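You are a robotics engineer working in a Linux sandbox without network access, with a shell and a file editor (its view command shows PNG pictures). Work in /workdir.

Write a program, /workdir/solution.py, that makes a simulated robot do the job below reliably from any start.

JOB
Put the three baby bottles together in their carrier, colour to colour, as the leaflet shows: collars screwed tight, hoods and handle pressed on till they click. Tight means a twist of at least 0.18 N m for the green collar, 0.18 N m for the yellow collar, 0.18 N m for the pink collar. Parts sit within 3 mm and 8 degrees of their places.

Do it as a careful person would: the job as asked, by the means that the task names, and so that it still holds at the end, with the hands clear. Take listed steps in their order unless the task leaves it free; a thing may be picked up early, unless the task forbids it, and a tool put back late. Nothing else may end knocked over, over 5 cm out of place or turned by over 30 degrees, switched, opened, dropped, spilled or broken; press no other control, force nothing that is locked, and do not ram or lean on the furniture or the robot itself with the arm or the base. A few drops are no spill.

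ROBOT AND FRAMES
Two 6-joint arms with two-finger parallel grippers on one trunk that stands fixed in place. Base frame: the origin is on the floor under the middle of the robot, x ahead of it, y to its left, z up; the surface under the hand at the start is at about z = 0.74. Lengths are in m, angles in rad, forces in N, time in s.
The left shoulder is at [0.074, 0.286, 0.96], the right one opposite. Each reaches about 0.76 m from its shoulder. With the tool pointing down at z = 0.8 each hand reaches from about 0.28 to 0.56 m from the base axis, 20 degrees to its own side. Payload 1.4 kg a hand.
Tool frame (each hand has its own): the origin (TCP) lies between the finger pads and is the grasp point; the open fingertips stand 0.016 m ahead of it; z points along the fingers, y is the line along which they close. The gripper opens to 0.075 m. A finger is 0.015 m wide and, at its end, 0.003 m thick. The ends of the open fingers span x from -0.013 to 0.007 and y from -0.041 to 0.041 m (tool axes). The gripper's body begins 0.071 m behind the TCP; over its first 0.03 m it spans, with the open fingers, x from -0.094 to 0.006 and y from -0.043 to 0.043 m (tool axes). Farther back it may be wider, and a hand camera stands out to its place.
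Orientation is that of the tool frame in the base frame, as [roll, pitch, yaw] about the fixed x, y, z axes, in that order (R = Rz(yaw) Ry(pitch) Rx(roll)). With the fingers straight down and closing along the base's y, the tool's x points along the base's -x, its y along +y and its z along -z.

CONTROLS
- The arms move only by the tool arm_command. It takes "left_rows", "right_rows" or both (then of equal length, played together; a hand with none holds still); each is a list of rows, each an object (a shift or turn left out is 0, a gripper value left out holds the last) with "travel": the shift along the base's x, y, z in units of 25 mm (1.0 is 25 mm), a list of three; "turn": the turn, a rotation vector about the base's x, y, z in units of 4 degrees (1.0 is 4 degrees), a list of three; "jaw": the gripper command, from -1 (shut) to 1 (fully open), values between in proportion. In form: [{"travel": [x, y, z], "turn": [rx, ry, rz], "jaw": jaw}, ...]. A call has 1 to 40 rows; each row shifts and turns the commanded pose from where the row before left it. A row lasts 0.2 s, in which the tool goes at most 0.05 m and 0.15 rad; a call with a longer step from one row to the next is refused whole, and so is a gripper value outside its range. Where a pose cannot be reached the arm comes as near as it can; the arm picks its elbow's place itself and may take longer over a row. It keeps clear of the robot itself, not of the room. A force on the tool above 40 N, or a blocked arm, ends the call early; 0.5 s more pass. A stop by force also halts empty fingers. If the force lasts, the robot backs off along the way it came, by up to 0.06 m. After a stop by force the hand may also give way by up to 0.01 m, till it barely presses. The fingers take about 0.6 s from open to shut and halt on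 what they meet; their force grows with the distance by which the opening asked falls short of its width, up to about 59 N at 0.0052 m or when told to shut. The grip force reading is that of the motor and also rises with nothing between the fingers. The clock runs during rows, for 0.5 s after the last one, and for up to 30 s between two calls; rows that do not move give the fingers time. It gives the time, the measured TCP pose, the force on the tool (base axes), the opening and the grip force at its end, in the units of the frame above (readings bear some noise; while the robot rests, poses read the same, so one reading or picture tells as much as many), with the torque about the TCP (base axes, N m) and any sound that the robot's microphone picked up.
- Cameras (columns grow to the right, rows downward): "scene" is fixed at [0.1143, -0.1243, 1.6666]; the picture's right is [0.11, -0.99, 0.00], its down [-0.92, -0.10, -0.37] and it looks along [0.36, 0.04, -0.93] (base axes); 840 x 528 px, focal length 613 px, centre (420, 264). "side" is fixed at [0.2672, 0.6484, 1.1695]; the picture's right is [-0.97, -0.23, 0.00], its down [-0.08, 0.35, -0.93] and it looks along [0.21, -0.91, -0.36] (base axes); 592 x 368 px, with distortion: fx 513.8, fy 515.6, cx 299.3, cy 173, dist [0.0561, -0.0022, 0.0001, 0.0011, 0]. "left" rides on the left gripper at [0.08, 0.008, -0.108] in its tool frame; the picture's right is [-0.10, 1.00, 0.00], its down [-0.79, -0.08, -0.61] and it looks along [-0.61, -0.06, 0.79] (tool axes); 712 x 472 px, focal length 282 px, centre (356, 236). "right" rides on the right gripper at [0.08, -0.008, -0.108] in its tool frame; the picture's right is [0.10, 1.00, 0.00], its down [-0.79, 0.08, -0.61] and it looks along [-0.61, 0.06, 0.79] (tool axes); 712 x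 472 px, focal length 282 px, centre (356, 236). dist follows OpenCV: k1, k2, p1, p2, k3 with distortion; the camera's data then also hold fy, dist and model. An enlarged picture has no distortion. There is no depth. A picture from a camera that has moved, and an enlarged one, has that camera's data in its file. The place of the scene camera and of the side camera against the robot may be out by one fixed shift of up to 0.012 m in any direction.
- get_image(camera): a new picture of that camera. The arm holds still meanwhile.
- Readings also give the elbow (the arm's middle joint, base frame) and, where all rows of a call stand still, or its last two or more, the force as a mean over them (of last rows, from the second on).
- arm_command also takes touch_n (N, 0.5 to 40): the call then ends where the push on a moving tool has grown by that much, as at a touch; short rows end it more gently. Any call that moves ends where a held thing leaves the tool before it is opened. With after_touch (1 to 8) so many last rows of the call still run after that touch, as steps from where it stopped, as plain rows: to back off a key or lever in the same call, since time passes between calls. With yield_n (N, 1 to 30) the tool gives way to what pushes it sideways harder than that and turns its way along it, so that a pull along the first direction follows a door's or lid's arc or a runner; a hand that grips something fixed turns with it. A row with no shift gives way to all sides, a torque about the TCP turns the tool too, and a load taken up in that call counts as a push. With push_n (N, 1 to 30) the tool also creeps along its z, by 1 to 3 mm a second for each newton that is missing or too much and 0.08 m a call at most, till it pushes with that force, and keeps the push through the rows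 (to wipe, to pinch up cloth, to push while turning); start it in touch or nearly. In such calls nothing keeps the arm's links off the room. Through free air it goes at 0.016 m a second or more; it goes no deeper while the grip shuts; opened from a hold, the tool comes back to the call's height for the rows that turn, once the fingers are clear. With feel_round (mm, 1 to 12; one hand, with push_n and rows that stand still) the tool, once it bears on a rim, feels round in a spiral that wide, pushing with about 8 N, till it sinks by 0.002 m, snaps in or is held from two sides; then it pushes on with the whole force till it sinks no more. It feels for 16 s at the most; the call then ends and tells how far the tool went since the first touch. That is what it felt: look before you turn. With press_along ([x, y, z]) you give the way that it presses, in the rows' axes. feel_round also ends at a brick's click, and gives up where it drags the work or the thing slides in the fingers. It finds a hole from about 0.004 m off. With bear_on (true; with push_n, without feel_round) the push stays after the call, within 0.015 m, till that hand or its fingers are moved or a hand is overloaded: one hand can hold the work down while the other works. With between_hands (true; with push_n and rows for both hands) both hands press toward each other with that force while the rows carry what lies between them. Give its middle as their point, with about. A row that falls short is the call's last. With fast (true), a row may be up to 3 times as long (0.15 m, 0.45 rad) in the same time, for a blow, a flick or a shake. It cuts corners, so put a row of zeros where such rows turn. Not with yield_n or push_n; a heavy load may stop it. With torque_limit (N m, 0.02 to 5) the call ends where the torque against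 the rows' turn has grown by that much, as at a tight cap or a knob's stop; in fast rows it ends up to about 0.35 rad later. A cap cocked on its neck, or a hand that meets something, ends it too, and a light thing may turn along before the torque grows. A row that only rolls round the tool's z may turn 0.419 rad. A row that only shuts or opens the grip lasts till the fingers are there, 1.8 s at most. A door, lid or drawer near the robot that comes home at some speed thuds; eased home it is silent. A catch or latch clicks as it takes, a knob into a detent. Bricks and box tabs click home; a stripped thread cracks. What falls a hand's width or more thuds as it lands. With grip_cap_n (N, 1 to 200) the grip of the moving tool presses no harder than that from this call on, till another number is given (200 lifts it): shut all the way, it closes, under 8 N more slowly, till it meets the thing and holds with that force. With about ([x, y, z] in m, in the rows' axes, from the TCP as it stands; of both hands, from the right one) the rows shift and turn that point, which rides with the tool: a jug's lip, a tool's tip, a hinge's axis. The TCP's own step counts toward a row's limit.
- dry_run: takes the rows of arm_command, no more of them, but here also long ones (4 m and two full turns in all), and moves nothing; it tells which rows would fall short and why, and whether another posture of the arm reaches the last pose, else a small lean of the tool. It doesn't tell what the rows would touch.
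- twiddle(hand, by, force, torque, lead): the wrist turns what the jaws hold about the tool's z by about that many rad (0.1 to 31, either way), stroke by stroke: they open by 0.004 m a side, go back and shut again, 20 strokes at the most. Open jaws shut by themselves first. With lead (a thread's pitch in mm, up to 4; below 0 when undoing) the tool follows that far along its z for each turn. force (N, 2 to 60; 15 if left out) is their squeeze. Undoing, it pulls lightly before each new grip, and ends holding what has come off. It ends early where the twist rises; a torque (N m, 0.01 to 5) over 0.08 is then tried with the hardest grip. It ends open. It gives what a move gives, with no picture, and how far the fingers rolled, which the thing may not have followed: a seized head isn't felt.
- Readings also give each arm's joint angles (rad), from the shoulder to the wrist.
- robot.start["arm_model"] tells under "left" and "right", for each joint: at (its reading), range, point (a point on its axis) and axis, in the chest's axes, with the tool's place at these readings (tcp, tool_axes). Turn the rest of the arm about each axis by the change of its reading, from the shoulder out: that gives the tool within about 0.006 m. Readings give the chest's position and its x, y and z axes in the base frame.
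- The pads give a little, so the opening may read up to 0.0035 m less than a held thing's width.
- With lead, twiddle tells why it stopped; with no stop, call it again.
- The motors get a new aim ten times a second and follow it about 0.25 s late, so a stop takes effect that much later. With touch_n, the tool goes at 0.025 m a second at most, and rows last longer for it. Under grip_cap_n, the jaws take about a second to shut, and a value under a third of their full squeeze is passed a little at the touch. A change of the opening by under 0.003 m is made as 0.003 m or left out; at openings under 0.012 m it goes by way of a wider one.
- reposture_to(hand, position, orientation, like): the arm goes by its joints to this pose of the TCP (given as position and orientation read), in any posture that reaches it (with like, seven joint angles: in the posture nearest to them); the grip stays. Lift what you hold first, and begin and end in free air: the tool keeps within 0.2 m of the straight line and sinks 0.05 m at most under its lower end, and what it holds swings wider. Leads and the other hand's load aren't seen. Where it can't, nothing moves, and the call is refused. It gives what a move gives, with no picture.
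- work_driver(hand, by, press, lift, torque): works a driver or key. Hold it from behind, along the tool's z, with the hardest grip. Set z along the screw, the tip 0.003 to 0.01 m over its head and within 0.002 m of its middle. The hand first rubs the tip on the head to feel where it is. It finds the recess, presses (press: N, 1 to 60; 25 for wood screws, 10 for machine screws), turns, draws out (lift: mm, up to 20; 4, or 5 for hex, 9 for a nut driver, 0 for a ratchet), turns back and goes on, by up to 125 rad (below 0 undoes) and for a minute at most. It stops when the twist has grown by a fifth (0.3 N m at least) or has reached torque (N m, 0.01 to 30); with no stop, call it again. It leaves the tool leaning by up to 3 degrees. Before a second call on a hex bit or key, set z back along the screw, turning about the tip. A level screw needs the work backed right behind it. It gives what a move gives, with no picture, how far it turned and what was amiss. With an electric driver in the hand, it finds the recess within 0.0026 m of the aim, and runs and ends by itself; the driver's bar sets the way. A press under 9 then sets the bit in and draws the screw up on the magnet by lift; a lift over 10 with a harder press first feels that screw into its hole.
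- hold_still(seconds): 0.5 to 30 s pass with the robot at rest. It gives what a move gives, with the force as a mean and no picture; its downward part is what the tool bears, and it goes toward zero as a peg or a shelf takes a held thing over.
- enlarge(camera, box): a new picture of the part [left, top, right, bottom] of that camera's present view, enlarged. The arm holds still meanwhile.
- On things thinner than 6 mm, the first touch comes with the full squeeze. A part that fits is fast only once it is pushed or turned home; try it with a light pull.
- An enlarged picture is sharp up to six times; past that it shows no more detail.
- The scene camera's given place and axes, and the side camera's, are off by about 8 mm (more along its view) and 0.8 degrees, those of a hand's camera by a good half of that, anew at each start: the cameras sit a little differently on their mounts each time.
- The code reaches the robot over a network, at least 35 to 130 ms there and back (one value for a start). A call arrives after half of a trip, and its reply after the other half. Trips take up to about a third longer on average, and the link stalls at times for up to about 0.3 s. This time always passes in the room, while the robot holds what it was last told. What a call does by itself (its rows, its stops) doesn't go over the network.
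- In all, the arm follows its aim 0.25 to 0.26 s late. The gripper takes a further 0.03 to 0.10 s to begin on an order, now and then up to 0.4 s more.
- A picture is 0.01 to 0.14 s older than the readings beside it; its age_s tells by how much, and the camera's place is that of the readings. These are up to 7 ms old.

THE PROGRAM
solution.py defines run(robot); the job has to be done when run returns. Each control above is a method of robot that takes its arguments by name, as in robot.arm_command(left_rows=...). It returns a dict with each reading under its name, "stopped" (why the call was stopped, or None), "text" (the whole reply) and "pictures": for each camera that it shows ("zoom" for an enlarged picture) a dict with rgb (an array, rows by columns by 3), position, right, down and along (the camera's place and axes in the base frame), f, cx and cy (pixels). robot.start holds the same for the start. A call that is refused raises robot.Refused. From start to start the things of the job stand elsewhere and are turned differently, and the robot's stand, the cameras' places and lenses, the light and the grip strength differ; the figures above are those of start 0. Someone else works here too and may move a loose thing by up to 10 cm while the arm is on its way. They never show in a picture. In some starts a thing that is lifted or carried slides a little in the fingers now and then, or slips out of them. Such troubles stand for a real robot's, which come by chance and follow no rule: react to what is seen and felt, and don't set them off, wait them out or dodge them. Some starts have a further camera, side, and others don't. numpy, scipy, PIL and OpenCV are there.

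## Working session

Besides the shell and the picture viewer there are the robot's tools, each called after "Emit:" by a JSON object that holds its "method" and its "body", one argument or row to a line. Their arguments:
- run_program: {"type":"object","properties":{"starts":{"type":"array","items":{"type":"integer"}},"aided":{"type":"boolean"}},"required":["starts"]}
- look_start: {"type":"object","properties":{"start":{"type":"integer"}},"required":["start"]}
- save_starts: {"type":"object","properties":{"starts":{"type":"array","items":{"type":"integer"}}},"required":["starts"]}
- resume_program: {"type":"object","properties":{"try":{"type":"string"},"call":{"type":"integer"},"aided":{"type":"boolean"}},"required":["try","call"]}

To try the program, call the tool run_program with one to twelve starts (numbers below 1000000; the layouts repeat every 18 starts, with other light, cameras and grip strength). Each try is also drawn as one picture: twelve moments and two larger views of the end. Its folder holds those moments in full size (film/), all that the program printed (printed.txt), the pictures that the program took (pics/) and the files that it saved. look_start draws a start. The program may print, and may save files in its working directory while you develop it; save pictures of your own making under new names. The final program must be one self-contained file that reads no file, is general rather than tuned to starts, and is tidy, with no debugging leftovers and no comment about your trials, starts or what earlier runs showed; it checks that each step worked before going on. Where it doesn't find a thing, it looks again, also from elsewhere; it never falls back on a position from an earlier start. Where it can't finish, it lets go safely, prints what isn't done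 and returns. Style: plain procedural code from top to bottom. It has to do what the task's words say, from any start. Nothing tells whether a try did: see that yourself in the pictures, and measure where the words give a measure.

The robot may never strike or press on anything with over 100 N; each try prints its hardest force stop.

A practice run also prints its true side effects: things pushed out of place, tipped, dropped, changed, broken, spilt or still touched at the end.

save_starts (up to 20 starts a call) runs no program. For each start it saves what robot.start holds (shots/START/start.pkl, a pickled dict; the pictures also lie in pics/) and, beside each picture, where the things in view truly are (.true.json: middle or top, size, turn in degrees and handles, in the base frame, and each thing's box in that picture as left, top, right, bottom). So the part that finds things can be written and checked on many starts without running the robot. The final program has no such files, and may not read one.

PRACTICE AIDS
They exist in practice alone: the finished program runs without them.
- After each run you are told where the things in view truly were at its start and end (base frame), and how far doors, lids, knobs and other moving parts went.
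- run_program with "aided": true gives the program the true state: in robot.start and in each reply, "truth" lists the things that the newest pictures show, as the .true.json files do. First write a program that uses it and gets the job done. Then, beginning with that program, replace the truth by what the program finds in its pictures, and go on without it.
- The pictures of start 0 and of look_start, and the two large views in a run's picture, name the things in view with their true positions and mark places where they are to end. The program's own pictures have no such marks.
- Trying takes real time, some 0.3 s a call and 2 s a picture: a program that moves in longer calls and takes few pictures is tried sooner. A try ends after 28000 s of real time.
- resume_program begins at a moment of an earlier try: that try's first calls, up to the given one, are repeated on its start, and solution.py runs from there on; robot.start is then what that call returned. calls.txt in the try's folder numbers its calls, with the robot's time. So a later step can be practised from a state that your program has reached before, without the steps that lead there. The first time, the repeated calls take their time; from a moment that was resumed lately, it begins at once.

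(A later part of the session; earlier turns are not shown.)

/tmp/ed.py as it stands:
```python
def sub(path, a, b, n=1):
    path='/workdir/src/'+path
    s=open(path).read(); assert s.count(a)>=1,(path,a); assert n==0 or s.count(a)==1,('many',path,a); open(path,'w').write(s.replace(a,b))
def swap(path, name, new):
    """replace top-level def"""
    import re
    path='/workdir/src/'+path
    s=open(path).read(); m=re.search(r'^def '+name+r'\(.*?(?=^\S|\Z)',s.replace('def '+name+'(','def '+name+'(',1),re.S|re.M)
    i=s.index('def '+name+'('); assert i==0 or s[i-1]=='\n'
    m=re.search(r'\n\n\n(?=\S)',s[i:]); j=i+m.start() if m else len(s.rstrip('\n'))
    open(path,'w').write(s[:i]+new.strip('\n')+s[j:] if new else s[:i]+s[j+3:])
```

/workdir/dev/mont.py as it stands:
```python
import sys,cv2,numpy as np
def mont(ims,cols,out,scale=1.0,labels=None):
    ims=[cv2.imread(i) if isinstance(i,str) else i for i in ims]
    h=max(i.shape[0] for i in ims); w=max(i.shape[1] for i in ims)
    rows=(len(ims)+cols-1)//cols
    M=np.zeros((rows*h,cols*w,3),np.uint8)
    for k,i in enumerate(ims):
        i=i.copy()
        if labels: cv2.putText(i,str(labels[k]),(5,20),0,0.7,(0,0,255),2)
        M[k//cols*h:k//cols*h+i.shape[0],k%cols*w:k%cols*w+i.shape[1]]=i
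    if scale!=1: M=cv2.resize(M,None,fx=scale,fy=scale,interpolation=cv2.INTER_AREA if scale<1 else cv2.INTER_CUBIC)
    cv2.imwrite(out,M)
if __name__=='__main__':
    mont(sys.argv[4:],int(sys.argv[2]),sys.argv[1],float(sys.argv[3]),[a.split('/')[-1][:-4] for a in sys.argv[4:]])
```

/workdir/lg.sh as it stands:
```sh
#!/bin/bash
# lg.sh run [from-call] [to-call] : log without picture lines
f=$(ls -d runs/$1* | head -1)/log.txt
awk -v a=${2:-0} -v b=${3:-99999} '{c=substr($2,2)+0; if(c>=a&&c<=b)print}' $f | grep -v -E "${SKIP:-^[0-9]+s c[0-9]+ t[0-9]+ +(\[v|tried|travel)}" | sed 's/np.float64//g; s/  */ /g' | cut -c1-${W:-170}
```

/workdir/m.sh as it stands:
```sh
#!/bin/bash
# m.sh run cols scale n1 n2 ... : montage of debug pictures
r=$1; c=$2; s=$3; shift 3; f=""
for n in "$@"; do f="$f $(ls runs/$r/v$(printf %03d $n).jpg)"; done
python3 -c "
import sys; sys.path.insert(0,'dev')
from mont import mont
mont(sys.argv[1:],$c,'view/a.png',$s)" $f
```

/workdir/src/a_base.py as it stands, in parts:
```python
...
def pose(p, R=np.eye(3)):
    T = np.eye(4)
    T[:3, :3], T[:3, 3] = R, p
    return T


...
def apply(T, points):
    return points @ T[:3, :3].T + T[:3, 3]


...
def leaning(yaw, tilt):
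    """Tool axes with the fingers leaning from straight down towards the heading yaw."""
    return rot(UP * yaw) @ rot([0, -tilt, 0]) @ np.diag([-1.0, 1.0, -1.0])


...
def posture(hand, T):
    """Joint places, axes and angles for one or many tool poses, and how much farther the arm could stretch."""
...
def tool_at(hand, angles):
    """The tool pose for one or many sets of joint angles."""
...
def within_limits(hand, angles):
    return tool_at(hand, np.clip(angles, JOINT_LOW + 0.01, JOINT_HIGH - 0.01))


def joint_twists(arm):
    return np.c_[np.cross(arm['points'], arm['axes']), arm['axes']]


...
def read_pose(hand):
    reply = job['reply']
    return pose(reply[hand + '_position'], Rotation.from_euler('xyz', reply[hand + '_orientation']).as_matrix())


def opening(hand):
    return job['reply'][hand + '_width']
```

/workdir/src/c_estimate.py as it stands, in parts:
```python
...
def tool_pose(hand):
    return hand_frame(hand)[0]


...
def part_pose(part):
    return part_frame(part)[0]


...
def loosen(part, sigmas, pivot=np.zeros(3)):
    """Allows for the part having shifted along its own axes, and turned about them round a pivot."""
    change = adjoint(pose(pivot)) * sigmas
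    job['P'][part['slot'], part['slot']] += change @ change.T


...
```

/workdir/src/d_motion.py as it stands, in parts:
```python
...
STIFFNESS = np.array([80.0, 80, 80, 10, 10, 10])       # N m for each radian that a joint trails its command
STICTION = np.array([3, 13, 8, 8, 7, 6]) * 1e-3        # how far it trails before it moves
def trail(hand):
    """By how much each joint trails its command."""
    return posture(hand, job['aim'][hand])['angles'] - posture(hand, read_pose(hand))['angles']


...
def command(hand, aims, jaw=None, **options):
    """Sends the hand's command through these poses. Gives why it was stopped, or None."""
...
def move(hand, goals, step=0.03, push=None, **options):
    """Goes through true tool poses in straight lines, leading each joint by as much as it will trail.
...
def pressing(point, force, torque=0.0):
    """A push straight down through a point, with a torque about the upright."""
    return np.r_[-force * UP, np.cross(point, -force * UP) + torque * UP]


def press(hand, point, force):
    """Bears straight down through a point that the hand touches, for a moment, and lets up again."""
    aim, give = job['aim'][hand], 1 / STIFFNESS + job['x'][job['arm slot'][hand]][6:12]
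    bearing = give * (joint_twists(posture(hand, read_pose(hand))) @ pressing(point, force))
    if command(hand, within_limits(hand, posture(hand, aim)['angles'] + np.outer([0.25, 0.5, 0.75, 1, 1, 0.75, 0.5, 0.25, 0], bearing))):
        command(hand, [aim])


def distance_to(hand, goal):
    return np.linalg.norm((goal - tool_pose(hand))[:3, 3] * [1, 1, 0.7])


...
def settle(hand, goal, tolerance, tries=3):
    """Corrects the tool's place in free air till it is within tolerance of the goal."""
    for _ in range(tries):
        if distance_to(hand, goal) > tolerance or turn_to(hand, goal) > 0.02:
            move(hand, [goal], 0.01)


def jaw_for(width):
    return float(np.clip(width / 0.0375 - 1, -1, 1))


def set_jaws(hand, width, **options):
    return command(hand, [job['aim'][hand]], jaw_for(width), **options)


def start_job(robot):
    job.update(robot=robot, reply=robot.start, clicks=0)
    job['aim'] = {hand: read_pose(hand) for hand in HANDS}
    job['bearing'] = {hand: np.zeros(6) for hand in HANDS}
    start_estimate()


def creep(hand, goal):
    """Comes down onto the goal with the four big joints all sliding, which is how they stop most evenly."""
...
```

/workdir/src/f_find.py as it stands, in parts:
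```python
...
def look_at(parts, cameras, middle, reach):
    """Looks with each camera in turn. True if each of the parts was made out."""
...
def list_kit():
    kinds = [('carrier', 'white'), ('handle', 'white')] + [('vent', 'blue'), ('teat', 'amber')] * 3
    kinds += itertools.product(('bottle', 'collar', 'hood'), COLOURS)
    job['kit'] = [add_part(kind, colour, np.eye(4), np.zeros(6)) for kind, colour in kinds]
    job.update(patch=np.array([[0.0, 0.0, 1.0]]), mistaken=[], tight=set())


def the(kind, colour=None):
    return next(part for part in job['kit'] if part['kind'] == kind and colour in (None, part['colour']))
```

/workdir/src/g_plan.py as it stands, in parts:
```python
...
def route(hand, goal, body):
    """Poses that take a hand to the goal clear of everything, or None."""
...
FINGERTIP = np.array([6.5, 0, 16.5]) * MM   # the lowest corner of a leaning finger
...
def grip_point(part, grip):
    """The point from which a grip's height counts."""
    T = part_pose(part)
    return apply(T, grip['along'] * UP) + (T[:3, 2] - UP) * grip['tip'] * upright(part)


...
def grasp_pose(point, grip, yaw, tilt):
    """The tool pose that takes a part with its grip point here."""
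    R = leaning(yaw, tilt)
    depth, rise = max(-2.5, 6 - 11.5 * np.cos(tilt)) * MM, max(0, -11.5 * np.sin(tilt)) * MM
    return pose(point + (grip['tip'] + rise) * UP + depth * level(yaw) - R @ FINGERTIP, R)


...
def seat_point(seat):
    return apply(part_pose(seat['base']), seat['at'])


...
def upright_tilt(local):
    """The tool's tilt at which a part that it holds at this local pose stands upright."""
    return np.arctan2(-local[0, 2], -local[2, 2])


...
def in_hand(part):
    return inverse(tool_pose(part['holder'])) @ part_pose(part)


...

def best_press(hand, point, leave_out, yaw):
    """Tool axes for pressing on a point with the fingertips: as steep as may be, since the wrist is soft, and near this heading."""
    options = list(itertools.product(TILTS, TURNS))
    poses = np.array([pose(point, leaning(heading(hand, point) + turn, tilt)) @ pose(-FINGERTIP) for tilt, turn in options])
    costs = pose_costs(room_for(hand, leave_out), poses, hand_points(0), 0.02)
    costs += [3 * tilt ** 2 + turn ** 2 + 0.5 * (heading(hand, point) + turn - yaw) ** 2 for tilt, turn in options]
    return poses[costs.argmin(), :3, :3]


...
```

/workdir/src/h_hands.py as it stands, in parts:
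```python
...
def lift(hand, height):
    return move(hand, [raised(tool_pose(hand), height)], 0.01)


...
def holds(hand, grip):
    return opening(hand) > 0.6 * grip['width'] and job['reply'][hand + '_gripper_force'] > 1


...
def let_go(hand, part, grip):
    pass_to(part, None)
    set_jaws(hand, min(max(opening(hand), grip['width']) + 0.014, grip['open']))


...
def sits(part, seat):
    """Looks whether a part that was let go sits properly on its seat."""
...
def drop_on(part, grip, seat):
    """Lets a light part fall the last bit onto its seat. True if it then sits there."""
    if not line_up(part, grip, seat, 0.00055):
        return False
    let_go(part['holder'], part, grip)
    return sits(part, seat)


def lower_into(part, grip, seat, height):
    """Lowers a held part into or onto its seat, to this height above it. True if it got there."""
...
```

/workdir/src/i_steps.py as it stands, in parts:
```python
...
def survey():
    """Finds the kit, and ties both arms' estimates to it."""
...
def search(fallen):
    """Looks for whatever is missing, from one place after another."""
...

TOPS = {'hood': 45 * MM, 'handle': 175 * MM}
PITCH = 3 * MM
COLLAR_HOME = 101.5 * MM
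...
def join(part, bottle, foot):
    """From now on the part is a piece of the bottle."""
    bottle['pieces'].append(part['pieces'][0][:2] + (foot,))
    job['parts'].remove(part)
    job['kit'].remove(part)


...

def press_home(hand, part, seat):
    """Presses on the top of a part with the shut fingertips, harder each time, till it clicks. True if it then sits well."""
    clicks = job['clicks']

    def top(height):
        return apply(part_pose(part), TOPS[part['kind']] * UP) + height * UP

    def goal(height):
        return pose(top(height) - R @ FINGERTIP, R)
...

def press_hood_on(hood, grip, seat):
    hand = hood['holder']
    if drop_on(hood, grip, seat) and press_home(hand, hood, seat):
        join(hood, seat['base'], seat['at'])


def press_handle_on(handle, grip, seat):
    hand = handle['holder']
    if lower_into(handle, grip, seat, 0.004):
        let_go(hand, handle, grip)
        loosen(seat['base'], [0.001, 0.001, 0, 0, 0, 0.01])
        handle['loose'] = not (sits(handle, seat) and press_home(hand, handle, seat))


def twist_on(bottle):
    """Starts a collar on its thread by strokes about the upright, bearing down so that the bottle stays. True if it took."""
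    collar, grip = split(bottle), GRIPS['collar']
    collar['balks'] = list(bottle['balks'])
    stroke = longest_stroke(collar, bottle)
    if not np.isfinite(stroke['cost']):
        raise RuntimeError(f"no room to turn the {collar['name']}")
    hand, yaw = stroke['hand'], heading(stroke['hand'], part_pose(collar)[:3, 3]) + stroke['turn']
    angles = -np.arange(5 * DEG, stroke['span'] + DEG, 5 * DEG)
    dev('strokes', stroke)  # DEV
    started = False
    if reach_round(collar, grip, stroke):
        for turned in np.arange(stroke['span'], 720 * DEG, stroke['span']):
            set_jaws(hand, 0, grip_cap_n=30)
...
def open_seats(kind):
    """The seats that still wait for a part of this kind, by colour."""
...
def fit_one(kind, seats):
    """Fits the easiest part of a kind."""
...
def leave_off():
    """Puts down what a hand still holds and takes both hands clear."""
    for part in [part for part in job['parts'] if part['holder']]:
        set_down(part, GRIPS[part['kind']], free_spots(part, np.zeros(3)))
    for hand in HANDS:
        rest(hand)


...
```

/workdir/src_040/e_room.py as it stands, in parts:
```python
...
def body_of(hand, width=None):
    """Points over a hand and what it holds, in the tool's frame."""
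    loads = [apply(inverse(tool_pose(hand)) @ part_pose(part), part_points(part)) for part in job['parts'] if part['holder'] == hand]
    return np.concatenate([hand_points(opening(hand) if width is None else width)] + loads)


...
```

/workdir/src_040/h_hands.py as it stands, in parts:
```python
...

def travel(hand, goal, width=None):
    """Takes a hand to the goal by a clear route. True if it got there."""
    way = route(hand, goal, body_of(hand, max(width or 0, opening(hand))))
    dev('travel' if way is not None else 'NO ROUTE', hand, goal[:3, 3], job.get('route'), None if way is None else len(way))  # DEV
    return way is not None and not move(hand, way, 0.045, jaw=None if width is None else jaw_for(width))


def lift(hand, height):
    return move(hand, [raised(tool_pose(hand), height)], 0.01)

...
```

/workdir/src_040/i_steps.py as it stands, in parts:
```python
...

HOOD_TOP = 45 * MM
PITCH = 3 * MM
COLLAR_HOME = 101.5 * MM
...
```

Emit:
{"method": "run_program", "body": {
  "starts": [39,36,40,45],
  "aided": true
}}

```text
start 39: the program ran to its end; ended at 104 s after 76 calls; force stops 0; side effects: none; picture: runs/044_start39/film.png
truly, at the start (base frame, m): bottle carrier middle [0.623, 0.047, 0.753], turned -91.0 degrees; green baby bottle middle [0.514, 0.225, 0.796], turned -10.0 degrees; vent insert middle [0.387, 0.011, 0.749], turned 104.0 degrees; bottle teat middle [0.529, 0.289, 0.758], turned -88.0 degrees; yellow baby bottle middle [0.385, 0.099, 0.796], turned -64.0 degrees; vent insert middle [0.536, -0.037, 0.749], turned -1.0 degrees; bottle teat middle [0.391, -0.088, 0.758], turned 126.0 degrees; pink baby bottle middle [0.73, 0.255, 0.796], turned 29.0 degrees; vent insert middle [0.376, -0.242,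 0.749], turned 49.0 degrees; bottle teat middle [0.464, -0.051, 0.758], turned -78.0 degrees; green collar middle [0.493, 0.131, 0.749], turned -9.0 degrees; green hood middle [0.736, -0.076, 0.763], turned -151.0 degrees; yellow collar middle [0.347, 0.234, 0.749], turned 96.0 degrees; yellow hood middle [0.62, -0.163, 0.763], turned -79.0 degrees; pink collar middle [0.521, 0.043, 0.749], turned 142.0 degrees; pink hood middle [0.48, -0.152, 0.763], turned 91.0 degrees
truly, at the end (base frame, m): bottle carrier middle [0.624, 0.048, 0.753], turned -91.0 degrees; green baby bottle middle [0.514, 0.225, 0.796], turned -10.0 degrees; vent insert middle [0.387, 0.011, 0.749], turned 104.0 degrees; bottle teat middle [0.529, 0.289, 0.758], turned -88.0 degrees; yellow baby bottle middle [0.385, 0.099, 0.796], turned -64.0 degrees; vent insert middle [0.536, -0.037, 0.749], turned -1.0 degrees; bottle teat middle [0.391, -0.088, 0.758], turned 126.0 degrees; pink baby bottle middle [0.73, 0.255, 0.796], turned 29.0 degrees; vent insert middle [0.376, -0.242, 0.749], turned 49.0 degrees; bottle teat middle [0.464, -0.051, 0.758], turned -78.0 degrees; green collar middle [0.493, 0.131, 0.749], turned -9.0 degrees; green hood middle [0.736, -0.076, 0.763], turned -151.0 degrees; yellow collar middle [0.347, 0.234, 0.749], turned 96.0 degrees; yellow hood middle [0.62, -0.163, 0.763], turned -79.0 degrees; pink collar middle [0.521, 0.043, 0.749], turned 142.0 degrees; pink hood middle [0.48, -0.152, 0.763], turned 91.0 degrees
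carrier [623  47] z0.74 y-91.0 t0
handle loose False clicks 1 rss 241
real 89s calls 76 {'get_image': (9, 7), 'arm_command': (41, 51), 'enlarge': (26, 19)} cpu 13

start 36: the program ran to its end; ended at 125 s after 95 calls; force stops 0; side effects: none; picture: runs/044_start36/film.png
truly, at the start (base frame, m): bottle carrier middle [0.541, -0.102, 0.753], turned -91.0 degrees; green baby bottle middle [0.564, 0.07, 0.796], turned 32.0 degrees; vent insert middle [0.27, -0.057, 0.749], turned 95.0 degrees; bottle teat middle [0.403, 0.004, 0.758], turned 17.0 degrees; yellow baby bottle middle [0.419, 0.123, 0.796], turned 146.0 degrees; vent insert middle [0.299, -0.263, 0.749], turned 97.0 degrees; bottle teat middle [0.339, 0.101, 0.758], turned -174.0 degrees; pink baby bottle middle [0.655, 0.108, 0.796], turned -172.0 degrees; vent insert middle [0.641, -0.209, 0.749], turned 138.0 degrees; bottle teat middle [0.636, -0.132, 0.758], turned -140.0 degrees; green collar middle [0.323, 0.011, 0.749], turned -106.0 degrees; green hood middle [0.628, -0.334, 0.763], turned -98.0 degrees; yellow collar middle [0.379, -0.071, 0.749], turned 63.0 degrees; yellow hood middle [0.482, -0.278, 0.763], turned 141.0 degrees; pink collar middle [0.397, -0.252, 0.749], turned -83.0 degrees; pink hood middle [0.302, -0.17, 0.763], turned -168.0 degrees
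truly, at the end (base frame, m): bottle carrier middle [0.539, -0.103, 0.753], turned -91.0 degrees; green baby bottle middle [0.564, 0.07, 0.796], turned 32.0 degrees; vent insert middle [0.27, -0.057, 0.749], turned 95.0 degrees; bottle teat middle [0.403, 0.004, 0.758], turned 17.0 degrees; yellow baby bottle middle [0.419, 0.123, 0.796], turned 146.0 degrees; vent insert middle [0.299, -0.263, 0.749], turned 97.0 degrees; bottle teat middle [0.339, 0.101, 0.758], turned -174.0 degrees; pink baby bottle middle [0.655, 0.108, 0.796], turned -172.0 degrees; vent insert middle [0.641, -0.209, 0.749], turned 138.0 degrees; bottle teat middle [0.636, -0.132, 0.758], turned -140.0 degrees; green collar middle [0.323, 0.011, 0.749], turned -106.0 degrees; green hood middle [0.628, -0.334, 0.763], turned -98.0 degrees; yellow collar middle [0.379, -0.071, 0.749], turned 63.0 degrees; yellow hood middle [0.482, -0.278, 0.763], turned 141.0 degrees; pink collar middle [0.397, -0.252, 0.749], turned -83.0 degrees; pink hood middle [0.302, -0.17, 0.763], turned -168.0 degrees
carrier [ 540 -102] z0.74 y-91.0 t0
handle loose False clicks 1 rss 241
real 112s calls 95 {'get_image': (9, 6), 'arm_command': (60, 67), 'enlarge': (26, 19)} cpu 19

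start 40: the program ran to its end; ended at 100 s after 75 calls; force stops 0; side effects: none; picture: runs/044_start40/film.png
truly, at the start (base frame, m): bottle carrier middle [0.483, -0.005, 0.753], turned -90.0 degrees; green baby bottle middle [0.426, 0.183, 0.796], turned -94.0 degrees; vent insert middle [0.334, 0.121, 0.749], turned -102.0 degrees; bottle teat middle [0.323, 0.246, 0.758], turned -63.0 degrees; yellow baby bottle middle [0.312, 0.056, 0.796], turned -90.0 degrees; vent insert middle [0.322, -0.191, 0.749], turned -168.0 degrees; bottle teat middle [0.25, 0.211, 0.758], turned -69.0 degrees; pink baby bottle middle [0.498, 0.222, 0.796], turned -102.0 degrees; vent insert middle [0.238, -0.317, 0.749], turned 177.0 degrees; bottle teat middle [0.312, -0.254, 0.758], turned 117.0 degrees; green collar middle [0.388, -0.056, 0.749], turned 171.0 degrees; green hood middle [0.524, -0.23, 0.763], turned -78.0 degrees; yellow collar middle [0.585, -0.009, 0.749], turned 146.0 degrees; yellow hood middle [0.421, -0.236, 0.763], turned 53.0 degrees; pink collar middle [0.31, -0.068, 0.749], turned 44.0 degrees; pink hood middle [0.235, -0.082, 0.763], turned 27.0 degrees
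truly, at the end (base frame, m): bottle carrier middle [0.483, -0.005, 0.753], turned -90.0 degrees; green baby bottle middle [0.426, 0.183, 0.796], turned -94.0 degrees; vent insert middle [0.334, 0.121, 0.749], turned -102.0 degrees; bottle teat middle [0.323, 0.246, 0.758], turned -63.0 degrees; yellow baby bottle middle [0.312, 0.056, 0.796], turned -90.0 degrees; vent insert middle [0.322, -0.191, 0.749], turned -168.0 degrees; bottle teat middle [0.25, 0.211, 0.758], turned -69.0 degrees; pink baby bottle middle [0.498, 0.222, 0.796], turned -102.0 degrees; vent insert middle [0.238, -0.317, 0.749], turned 177.0 degrees; bottle teat middle [0.312, -0.254, 0.758], turned 117.0 degrees; green collar middle [0.388, -0.056, 0.749], turned 171.0 degrees; green hood middle [0.524, -0.23, 0.763], turned -78.0 degrees; yellow collar middle [0.585, -0.009, 0.749], turned 146.0 degrees; yellow hood middle [0.421, -0.236, 0.763], turned 53.0 degrees; pink collar middle [0.31, -0.068, 0.749], turned 44.0 degrees; pink hood middle [0.235, -0.082, 0.763], turned 27.0 degrees
carrier [482  -5] z0.74 y-90.0 t0
handle loose False clicks 1 rss 241
real 86s calls 75 {'get_image': (9, 6), 'arm_command': (40, 48), 'enlarge': (26, 17)} cpu 15

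start 45: the program ran to its end; ended at 103 s after 76 calls; force stops 0; side effects: none; picture: runs/044_start45/film.png
truly, at the start (base frame, m): bottle carrier middle [0.577, -0.041, 0.753], turned -89.0 degrees; green baby bottle middle [0.679, -0.091, 0.796], turned 72.0 degrees; vent insert middle [0.691, 0.011, 0.749], turned 72.0 degrees; bottle teat middle [0.471, 0.056, 0.758], turned -146.0 degrees; yellow baby bottle middle [0.348, -0.131, 0.796], turned -104.0 degrees; vent insert middle [0.552, -0.213, 0.749], turned 67.0 degrees; bottle teat middle [0.569, 0.118, 0.758], turned 165.0 degrees; pink baby bottle middle [0.406, 0.171, 0.796], turned 63.0 degrees; vent insert middle [0.326, -0.25, 0.749], turned -136.0 degrees; bottle teat middle [0.384, 0.081, 0.758], turned -65.0 degrees; green collar middle [0.474, -0.117, 0.749], turned -145.0 degrees; green hood middle [0.671, -0.258, 0.763], turned -82.0 degrees; yellow collar middle [0.319, 0.019, 0.749], turned 178.0 degrees; yellow hood middle [0.598, -0.289, 0.763], turned -96.0 degrees; pink collar middle [0.464, -0.02, 0.749], turned -180.0 degrees; pink hood middle [0.437, -0.239, 0.763], turned 92.0 degrees
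truly, at the end (base frame, m): bottle carrier middle [0.585, -0.016, 0.753], turned -83.0 degrees; green baby bottle middle [0.679, -0.091, 0.796], turned 72.0 degrees; vent insert middle [0.691, 0.011, 0.749], turned 72.0 degrees; bottle teat middle [0.471, 0.056, 0.758], turned -146.0 degrees; yellow baby bottle middle [0.348, -0.131, 0.796], turned -104.0 degrees; vent insert middle [0.552, -0.213, 0.749], turned 67.0 degrees; bottle teat middle [0.569, 0.118, 0.758], turned 165.0 degrees; pink baby bottle middle [0.406, 0.171, 0.796], turned 63.0 degrees; vent insert middle [0.326, -0.25, 0.749], turned -136.0 degrees; bottle teat middle [0.384, 0.081, 0.758], turned -65.0 degrees; green collar middle [0.457, -0.138, 0.749], turned -139.0 degrees; green hood middle [0.671, -0.258, 0.763], turned -82.0 degrees; yellow collar middle [0.319, 0.019, 0.749], turned 178.0 degrees; yellow hood middle [0.598, -0.289, 0.763], turned -96.0 degrees; pink collar middle [0.464, -0.02, 0.749], turned -180.0 degrees; pink hood middle [0.437, -0.239, 0.763], turned 92.0 degrees
carrier [579 -31] z0.74 y-86.0 t0
handle loose False clicks 1 rss 241
real 91s calls 76 {'get_image': (9, 6), 'arm_command': (43, 52), 'enlarge': (24, 17)} cpu 14
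```

```bash
cd /workdir; for s in 36 39 40 45; do echo == $s; grep -E " at white|press |REPLY|lowered|sits| off " runs/044_start$s/log.txt | cut -c1-140; done
```

```text
== 36
34s c28 t32 at white handle right tilt 48 turn 0 miss [0.825 0.297 0.501] 0.78
57s c46 t56   off [-1.4  1.3  5.2] 0.1 True 0.74 0.00
69s c57 t70   off [-0.2 -1.   2.3] 0.2 True 0.73 0.00
78s c68 t80   off [ 0.2 -0.1  1.9] 0.3 True 0.75 0.00
81s c71 t82 lowered 4.9 [1.1, 0.6, 3.3]
84s c74 t84 sits white handle 0.1 1.4 0.0 0.73
92s c81 t97   press 14 [5.4 1.1 1.5] 0 tilt 36.00
93s c82 t99 REPLY None snap []
93s c82 t99   press 18 [ 1.017 -0.039 -0.025] 1 tilt 36.00
99s c85 t100 sits white handle 0.2 0.0 0.1 0.67
104s c89 t110 press 22 [0.4 1.  3. ]
106s c90 t113 press 26 [ 2.8 -0.5  3.9]
107s c91 t115 REPLY stopped in row 11 (right hand): the arm was blocked (hand on something outside); the commanded pose is now the measured 
108s c92 t116 press 31 [4.3 1.6 3. ]
== 39
38s c34 t37 at white handle right tilt 72 turn -10 miss [0.5 0.6 1.8] 0.91
57s c47 t57   off [ 0.2 -0.6  3. ] 0.2 True 0.79 0.00
60s c50 t60 lowered 8.6 [-0.3, -1.0, 2.3]
63s c53 t62 sits white handle 0.1 1.4 0.1 0.94
70s c60 t74   press 14 [1.7 0.7 9.3] 0 tilt 60.00
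73s c61 t78 REPLY None snap []
73s c61 t78   press 18 [-0.6 -1.3 10.2] 1 tilt 60.00
75s c64 t79 sits white handle 0.7 -0.4 0.3 0.91
81s c68 t88 REPLY stopped in row 10 (right hand): the arm was blocked (hand on something outside); the commanded pose is now the measured on
81s c69 t88 press 22 [-5.  -1.6  1. ]
83s c70 t91 REPLY stopped in row 8 (right hand): the arm was blocked (hand on something outside); the commanded pose is now the measured one
83s c71 t92 press 26 [0.5 0.3 2.6]
85s c72 t94 REPLY stopped in row 8 (right hand): the arm was blocked (hand on something outside); the commanded pose is now the measured one
85s c73 t94 press 31 [-0.9  0.6  2. ]
== 40
37s c32 t36 at white handle left tilt 45 turn 0 miss [0.1 0.2 1.7] 0.89
56s c48 t56   off [0.4 0.5 3. ] 0.0 True 0.86 0.84
59s c51 t59 lowered 5.0 [0.4, 0.2, 2.3]
62s c54 t61 sits white handle 0.7 -0.4 0.5 0.73
69s c61 t73   press 14 [-1.7 -0.5  2.1] 0 tilt 30.00
71s c62 t75 REPLY None snap []
71s c62 t75   press 18 [-0.5 -0.7  1.7] 1 tilt 30.00
73s c65 t76 sits white handle 0.0 0.1 0.2 0.88
78s c69 t84 press 22 [-0.7  0.7  1.6]
80s c70 t88 press 26 [0.3 0.8 1.8]
82s c71 t91 REPLY stopped in row 11 (left hand): the arm was blocked (hand on something outside); the commanded pose is now the measured one
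83s c72 t92 press 31 [ 1.4 -1.9  0.9]
== 45
32s c27 t30 at white handle right tilt 63 turn -20 miss [-0.129 -0.969  0.692] 0.91
55s c43 t51   off [-1.1  2.1  2.3] 0.2 True 0.77 0.00
60s c50 t56   off [-0.5  0.   1.6] 0.3 True 0.77 0.00
64s c53 t58 lowered 4.0 [3.3, 1.6, 2.8]
66s c56 t60 sits white handle 0.3 1.7 0.1 0.80
73s c63 t73   press 14 [ 3.1 -1.6  2.1] 0 tilt 48.00
75s c64 t75 REPLY None snap []
75s c64 t75   press 18 [ -4.9  -6.1 -18.1] 1 tilt 48.00
78s c67 t77 sits white handle 0.6 -0.3 0.2 0.87
83s c71 t86 press 22 [ -3.   -6.9 -17.1]
85s c72 t90 press 26 [ -2.1  -5.4 -17.5]
86s c73 t94 press 31 [ -2.9  -5.  -19.8]
```

View /workdir/runs/044_start45/film.png

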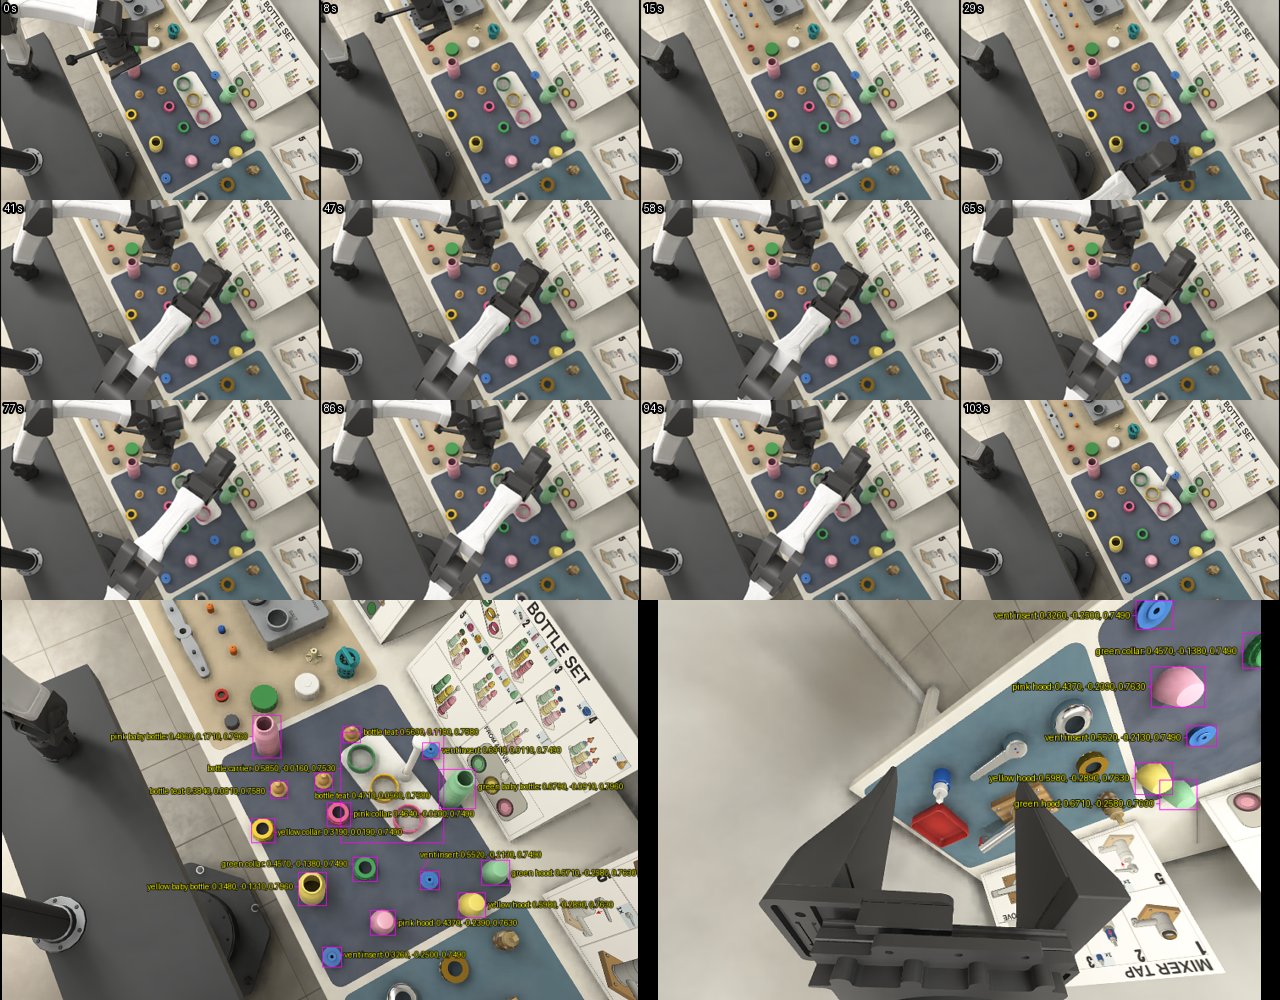

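```bash
cd /workdir; SKIP='tried|creep|pre ' W=220 ./lg.sh 044_start45 50 70
```

```text
60s c50 t56 [v13 right ]
60s c50 t56 off [-0.5 0. 1.6] 0.3 True 0.77 0.00
62s c52 t58 [v14 left ho0.98/50 ve0.97/140 co0.97/40 bo0.98/98 ha0.92/266 ca0.87/912]
64s c53 t58 [v15 right ]
64s c53 t58 lowered 4.0 [3.3, 1.6, 2.8]
65s c55 t60 [v16 left ho0.97/36 ve0.99/142 co0.97/37 bo0.98/96 ha0.89/266 ca0.87/939]
66s c56 t60 [v17 right ]
66s c56 t60 sits white handle 0.3 1.7 0.1 0.80
67s c57 t62 travel right [ 0.605 -0.04 0.958] (7, (0.2985495525938493)) 7
69s c59 t65 [v18 left ho0.95/133 bo0.98/55 ha0.72/102]
70s c60 t65 [v19 right ve0.90/21 bo0.92/216 ha0.86/260]
73s c63 t73 press 14 [ 3.1 -1.6 2.1] 0 tilt 48.00
75s c64 t75 REPLY None snap []
75s c64 t75 press 18 [ -4.9 -6.1 -18.1] 1 tilt 48.00
77s c66 t77 [v20 left ho0.97/36 ve0.98/138 co0.33/36 bo0.89/96 ha0.19/271 ca0.17/943]
77s c66 t77 refit white handle 0.97 [v21 left ho0.97/36 ve0.98/138 co0.33/36 bo0.89/96 ha0.97/264 ca0.17/943]
77s c66 t77 refit white carrier 0.89 [v22 left ho0.97/36 ve0.98/138 co0.33/36 bo0.89/96 ha0.97/264 ca0.89/935]
78s c67 t77 [v23 right ve0.84/37 bo0.89/234 ha0.87/273]
78s c67 t77 sits white handle 0.6 -0.3 0.2 0.87
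```

```bash
cd /workdir; ./m.sh 044_start45 2 0.9 16 18 19 23
```

```text
(no output)
```

View /workdir/view/a.png

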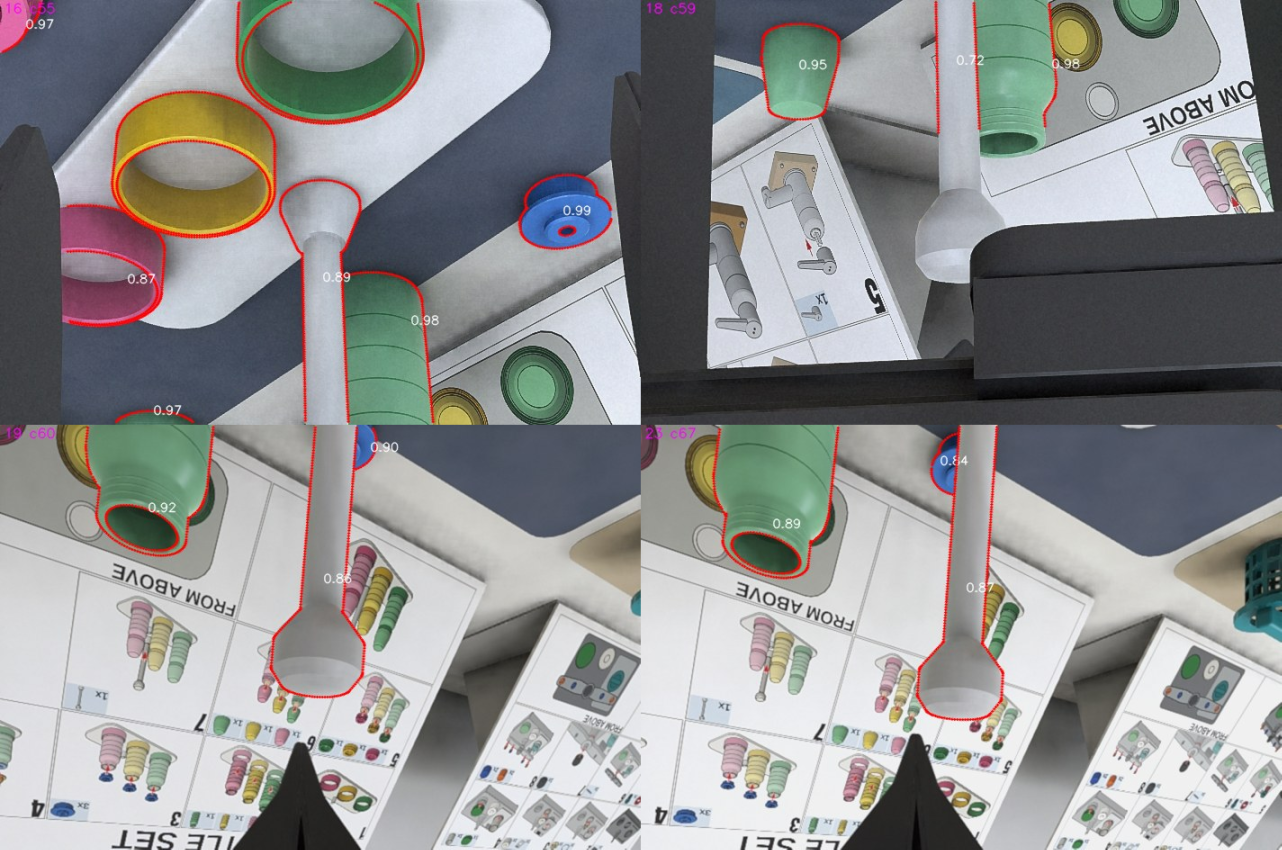

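```bash
cd /workdir; SKIP='tried|pre |\[v' W=200 ./lg.sh 044_start39 36 76;  SKIP='tried|pre |\[v' W=200 ./lg.sh 044_start45 57 76
```

```text
41s c37 t40 held [156.6 0.9 63.8] [ 0.594 -0.005] 0.0283 0.80
41s c37 t40 travel right [0.65 0.04 0.952] (19, (0.42002617663145114)) 11
44s c38 t43 travel left [0.539 0.232 0.917] (1, (0.45532310590417163)) 14
49s c41 t47 <over c41>
49s c41 t47 home [ 2.3 0.6 -18. ]
50s c42 t50 creep right [0.54, 0.87, 1.25, -0.27, -0.04, -0.04] miss [-1.2, -3.1, 6.2, -14.4, 4.1, -0.4] trail [3.0, 13.0, 1.4, 6.7, 2.0, -4.9]
50s c42 t50 home [-2.2 -1.3 -3.4]
52s c43 t53 creep right [0.54, 0.87, 1.25, -0.27, -0.04, -0.04] miss [-0.6, 1.5, 1.2, -6.9, 6.8, -4.7] trail [2.8, 11.3, 7.8, -2.3, -5.5, -0.1]
52s c43 t53 home [-1.007 -0.806 -0.872]
53s c44 t54 home [ 0.5 -0.5 1.7]
55s c45 t57 creep right [0.54, 0.87, 1.25, -0.27, -0.04, -0.04] miss [0.5, -0.6, 7.3, -9.2, 0.6, -3.9] trail [-2.4, 13.0, 0.5, 1.2, -3.9, 2.8]
55s c45 t57 home [-0.229 0.179 0.076]
57s c47 t57 off [ 0.2 -0.6 3. ] 0.2 True 0.79 0.00
60s c50 t60 lowered 8.6 [-0.3, -1.0, 2.3]
63s c53 t62 sits white handle 0.1 1.4 0.1 0.94
64s c54 t64 travel right [0.651 0.04 0.955] (9, (0.35500935359105124)) 6
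68s c58 t70 creep right [0.54, 0.98, 0.85, 0.21, -0.03, -0.03] miss [-1.3, -1.8, -6.8, -0.6, -2.5, 3.1] trail [-1.7, -10.8, 8.0, -7.1, -2.2, 1.7]
70s c60 t74 press 14 [1.7 0.7 9.3] 0 tilt 60.00
73s c61 t78 REPLY None snap []
73s c61 t78 press 18 [-0.6 -1.3 10.2] 1 tilt 60.00
75s c64 t79 sits white handle 0.7 -0.4 0.3 0.91
78s c66 t84 creep right [0.54, 0.97, 0.91, 0.16, -0.03, -0.03] miss [-0.9, 7.3, -12.8, -5.9, -0.7, -3.6] trail [-1.6, -13.0, 8.0, -1.1, -6.2, -2.6]
81s c68 t88 REPLY stopped in row 10 (right hand): the arm was blocked (hand on something outside); the commanded pose is now the measured one None []
81s c69 t88 press 22 [-5. -1.6 1. ]
83s c70 t91 REPLY stopped in row 8 (right hand): the arm was blocked (hand on something outside); the commanded pose is now the measured one None []
83s c71 t92 press 26 [0.5 0.3 2.6]
85s c72 t94 REPLY stopped in row 8 (right hand): the arm was blocked (hand on something outside); the commanded pose is now the measured one None []
85s c73 t94 press 31 [-0.9 0.6 2. ]
86s c74 t96 travel left [0.246 0.467 1.02 ] (1, (0.49370149084501186)) 14
88s c75 t99 travel right [ 0.246 -0.467 1.02 ] (10, (0.8193909857344988)) 18
67s c57 t62 travel right [ 0.605 -0.04 0.958] (7, (0.2985495525938493)) 7
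71s c61 t69 creep right [0.4, 0.91, 0.86, 0.64, 0.06, 0.04] miss [-0.9, -1.8, -4.3, 1.2, -4.5, -3.3] trail [2.0, -12.3, 8.0, -8.0, -2.4, 2.2]
73s c63 t73 press 14 [ 3.1 -1.6 2.1] 0 tilt 48.00
75s c64 t75 REPLY None snap []
75s c64 t75 press 18 [ -4.9 -6.1 -18.1] 1 tilt 48.00
78s c67 t77 sits white handle 0.6 -0.3 0.2 0.87
80s c69 t81 creep right [0.43, 0.99, 0.71, 0.73, 0.03, 0.05] miss [2.7, -17.9, 30.7, -21.5, -0.1, 3.6] trail [-1.5, 5.0, -8.0, 8.0, -6.8, 3.0]
83s c71 t86 press 22 [ -3. -6.9 -17.1]
85s c72 t90 press 26 [ -2.1 -5.4 -17.5]
86s c73 t94 press 31 [ -2.9 -5. -19.8]
87s c74 t96 travel left [0.246 0.467 1.02 ] (3, (0.5071996718233467)) 14
89s c75 t99 travel right [ 0.246 -0.467 1.02 ] (2, (0.7789586973467159)) 16
```

```bash
cd /workdir; cat > /tmp/e4.py <<'EOF'
import sys; sys.path.insert(0,'/tmp')
from ed import *
swap('d_motion.py','press','''
def press(hand, point, force):
    """Bears straight down through a point that the hand touches, for a moment, and lets up again. True if that made a click."""
    aim, arm, clicks = job['aim'][hand], posture(hand, read_pose(hand)), job['clicks']
    give = 1 / STIFFNESS + job['x'][job['arm slot'][hand]][6:12]
    bearing = np.outer([0.25, 0.5, 0.75, 1, 1, 0.75, 0.5, 0.25, 0], give * (joint_twists(arm) @ pressing(point, force)))
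    if command(hand, within_limits(hand, arm['angles'] + bearing + np.clip(trail(hand) + bearing, -STICTION, STICTION))):
        command(hand, [aim])
    dev('  press', force, (read_pose(hand) - tool_at(hand, arm['angles']))[:3, 3] * 1e3, job['clicks'] - clicks, arm['angles'])  # DEV
    return job['clicks'] > clicks
''')
F='i_steps.py'
sub(F,"TOPS = {'hood': 45 * MM, 'handle': 175 * MM}\n","HOOD_TOP = 45 * MM\n")
swap(F,'press_home','')
swap('g_plan.py','best_press','')
swap(F,'press_handle_on','''
def press_handle_on(handle, grip, seat):
    """Lets the handle down onto its peg, grips its knob hard and presses it home."""
    hand = handle['holder']
    if not lower_into(handle, grip, seat, 0.003):
        return
    let_go(hand, handle, grip)
    loosen(seat['base'], [0.001, 0.001, 0, 0, 0, 0.01])
    for force in (19, 23, 27, 31):
        if not sits(handle, seat):
            return
        settle(hand, grasp_pose(grip_point(handle, grip), grip, seat['yaw'], np.arccos(-tool_pose(hand)[2, 2])), 0.002)
        set_jaws(hand, 0, grip_cap_n=200)
        clicked = holds(hand, grip) and press(hand, seat_point(seat), force)
        set_jaws(hand, grip['open'])
        loosen(seat['base'], [0.002, 0.002, 0, 0, 0, 0.02])
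        if clicked:
            handle['loose'] = not sits(handle, seat)
            return
''')
swap(F,'press_hood_on','''
def press_hood_on(hood, grip, seat):
    """Lays a hood on its collar and presses it home with the shut fingertips."""
    hand, bottle = hood['holder'], seat['base']
    R = leaning(seat['yaw'], min(upright_tilt(in_hand(hood)), 60 * DEG))

    def goal(height):
        return pose(part_pose(hood)[:3, 3] + (HOOD_TOP + height) * UP - R @ FINGERTIP, R)

    if not drop_on(hood, grip, seat):
        return
    lift(hand, HOOD_TOP + 0.012)
    move(hand, [goal(0.015)], jaw=-1, grip_cap_n=15)
    for force in (15, 18, 22, 26):
        look_at([hood], HANDS, goal(0)[:3, 3], 0.06)
        creep(hand, goal(0.002))
        move(hand, [goal(-0.001)], 0.002)
        dev('  tip', (tool_pose(hand) - goal(0))[:3, 3] * 1e3, np.arccos(-R[2, 2]) / DEG)  # DEV
        clicked = press(hand, apply(tool_pose(hand), FINGERTIP), force)
        move(hand, [goal(0.02)], 0.01)
        loosen(bottle, [0.001, 0.001, 0, 0, 0, 0])
        if not sits(hood, seat):
            return
        if clicked:
            join(hood, bottle, seat['at'])
            return
''')
swap('h_hands.py','travel','''
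def travel(hand, goal, width=None):
    """Takes a hand to the goal by a clear route, and on the way its jaws to a width. True if it got there."""
    way = route(hand, goal, body_of(hand, max(width or 0, opening(hand))))
    dev('travel' if way is not None else 'NO ROUTE', hand, goal[:3, 3], job.get('route'), None if way is None else len(way))  # DEV
    if way is None or move(hand, way, 0.045, jaw=None if width is None else jaw_for(width)):
        return False
    return distance_to(hand, goal) < 0.015
''')
EOF
python3 /tmp/e4.py
cat > dev/x_handle.py <<'EOF'
from tools import *
import resource
def run(robot):
    start_job(robot); list_kit(); survey()
    for _ in range(2):
        search(True)
        if open_seats('handle'): fit_one('handle',open_seats('handle'))
    leave_off()
    print('handle loose',the('handle')['loose'],'clicks',job['clicks'])
EOF
```

```text
(no output)
```

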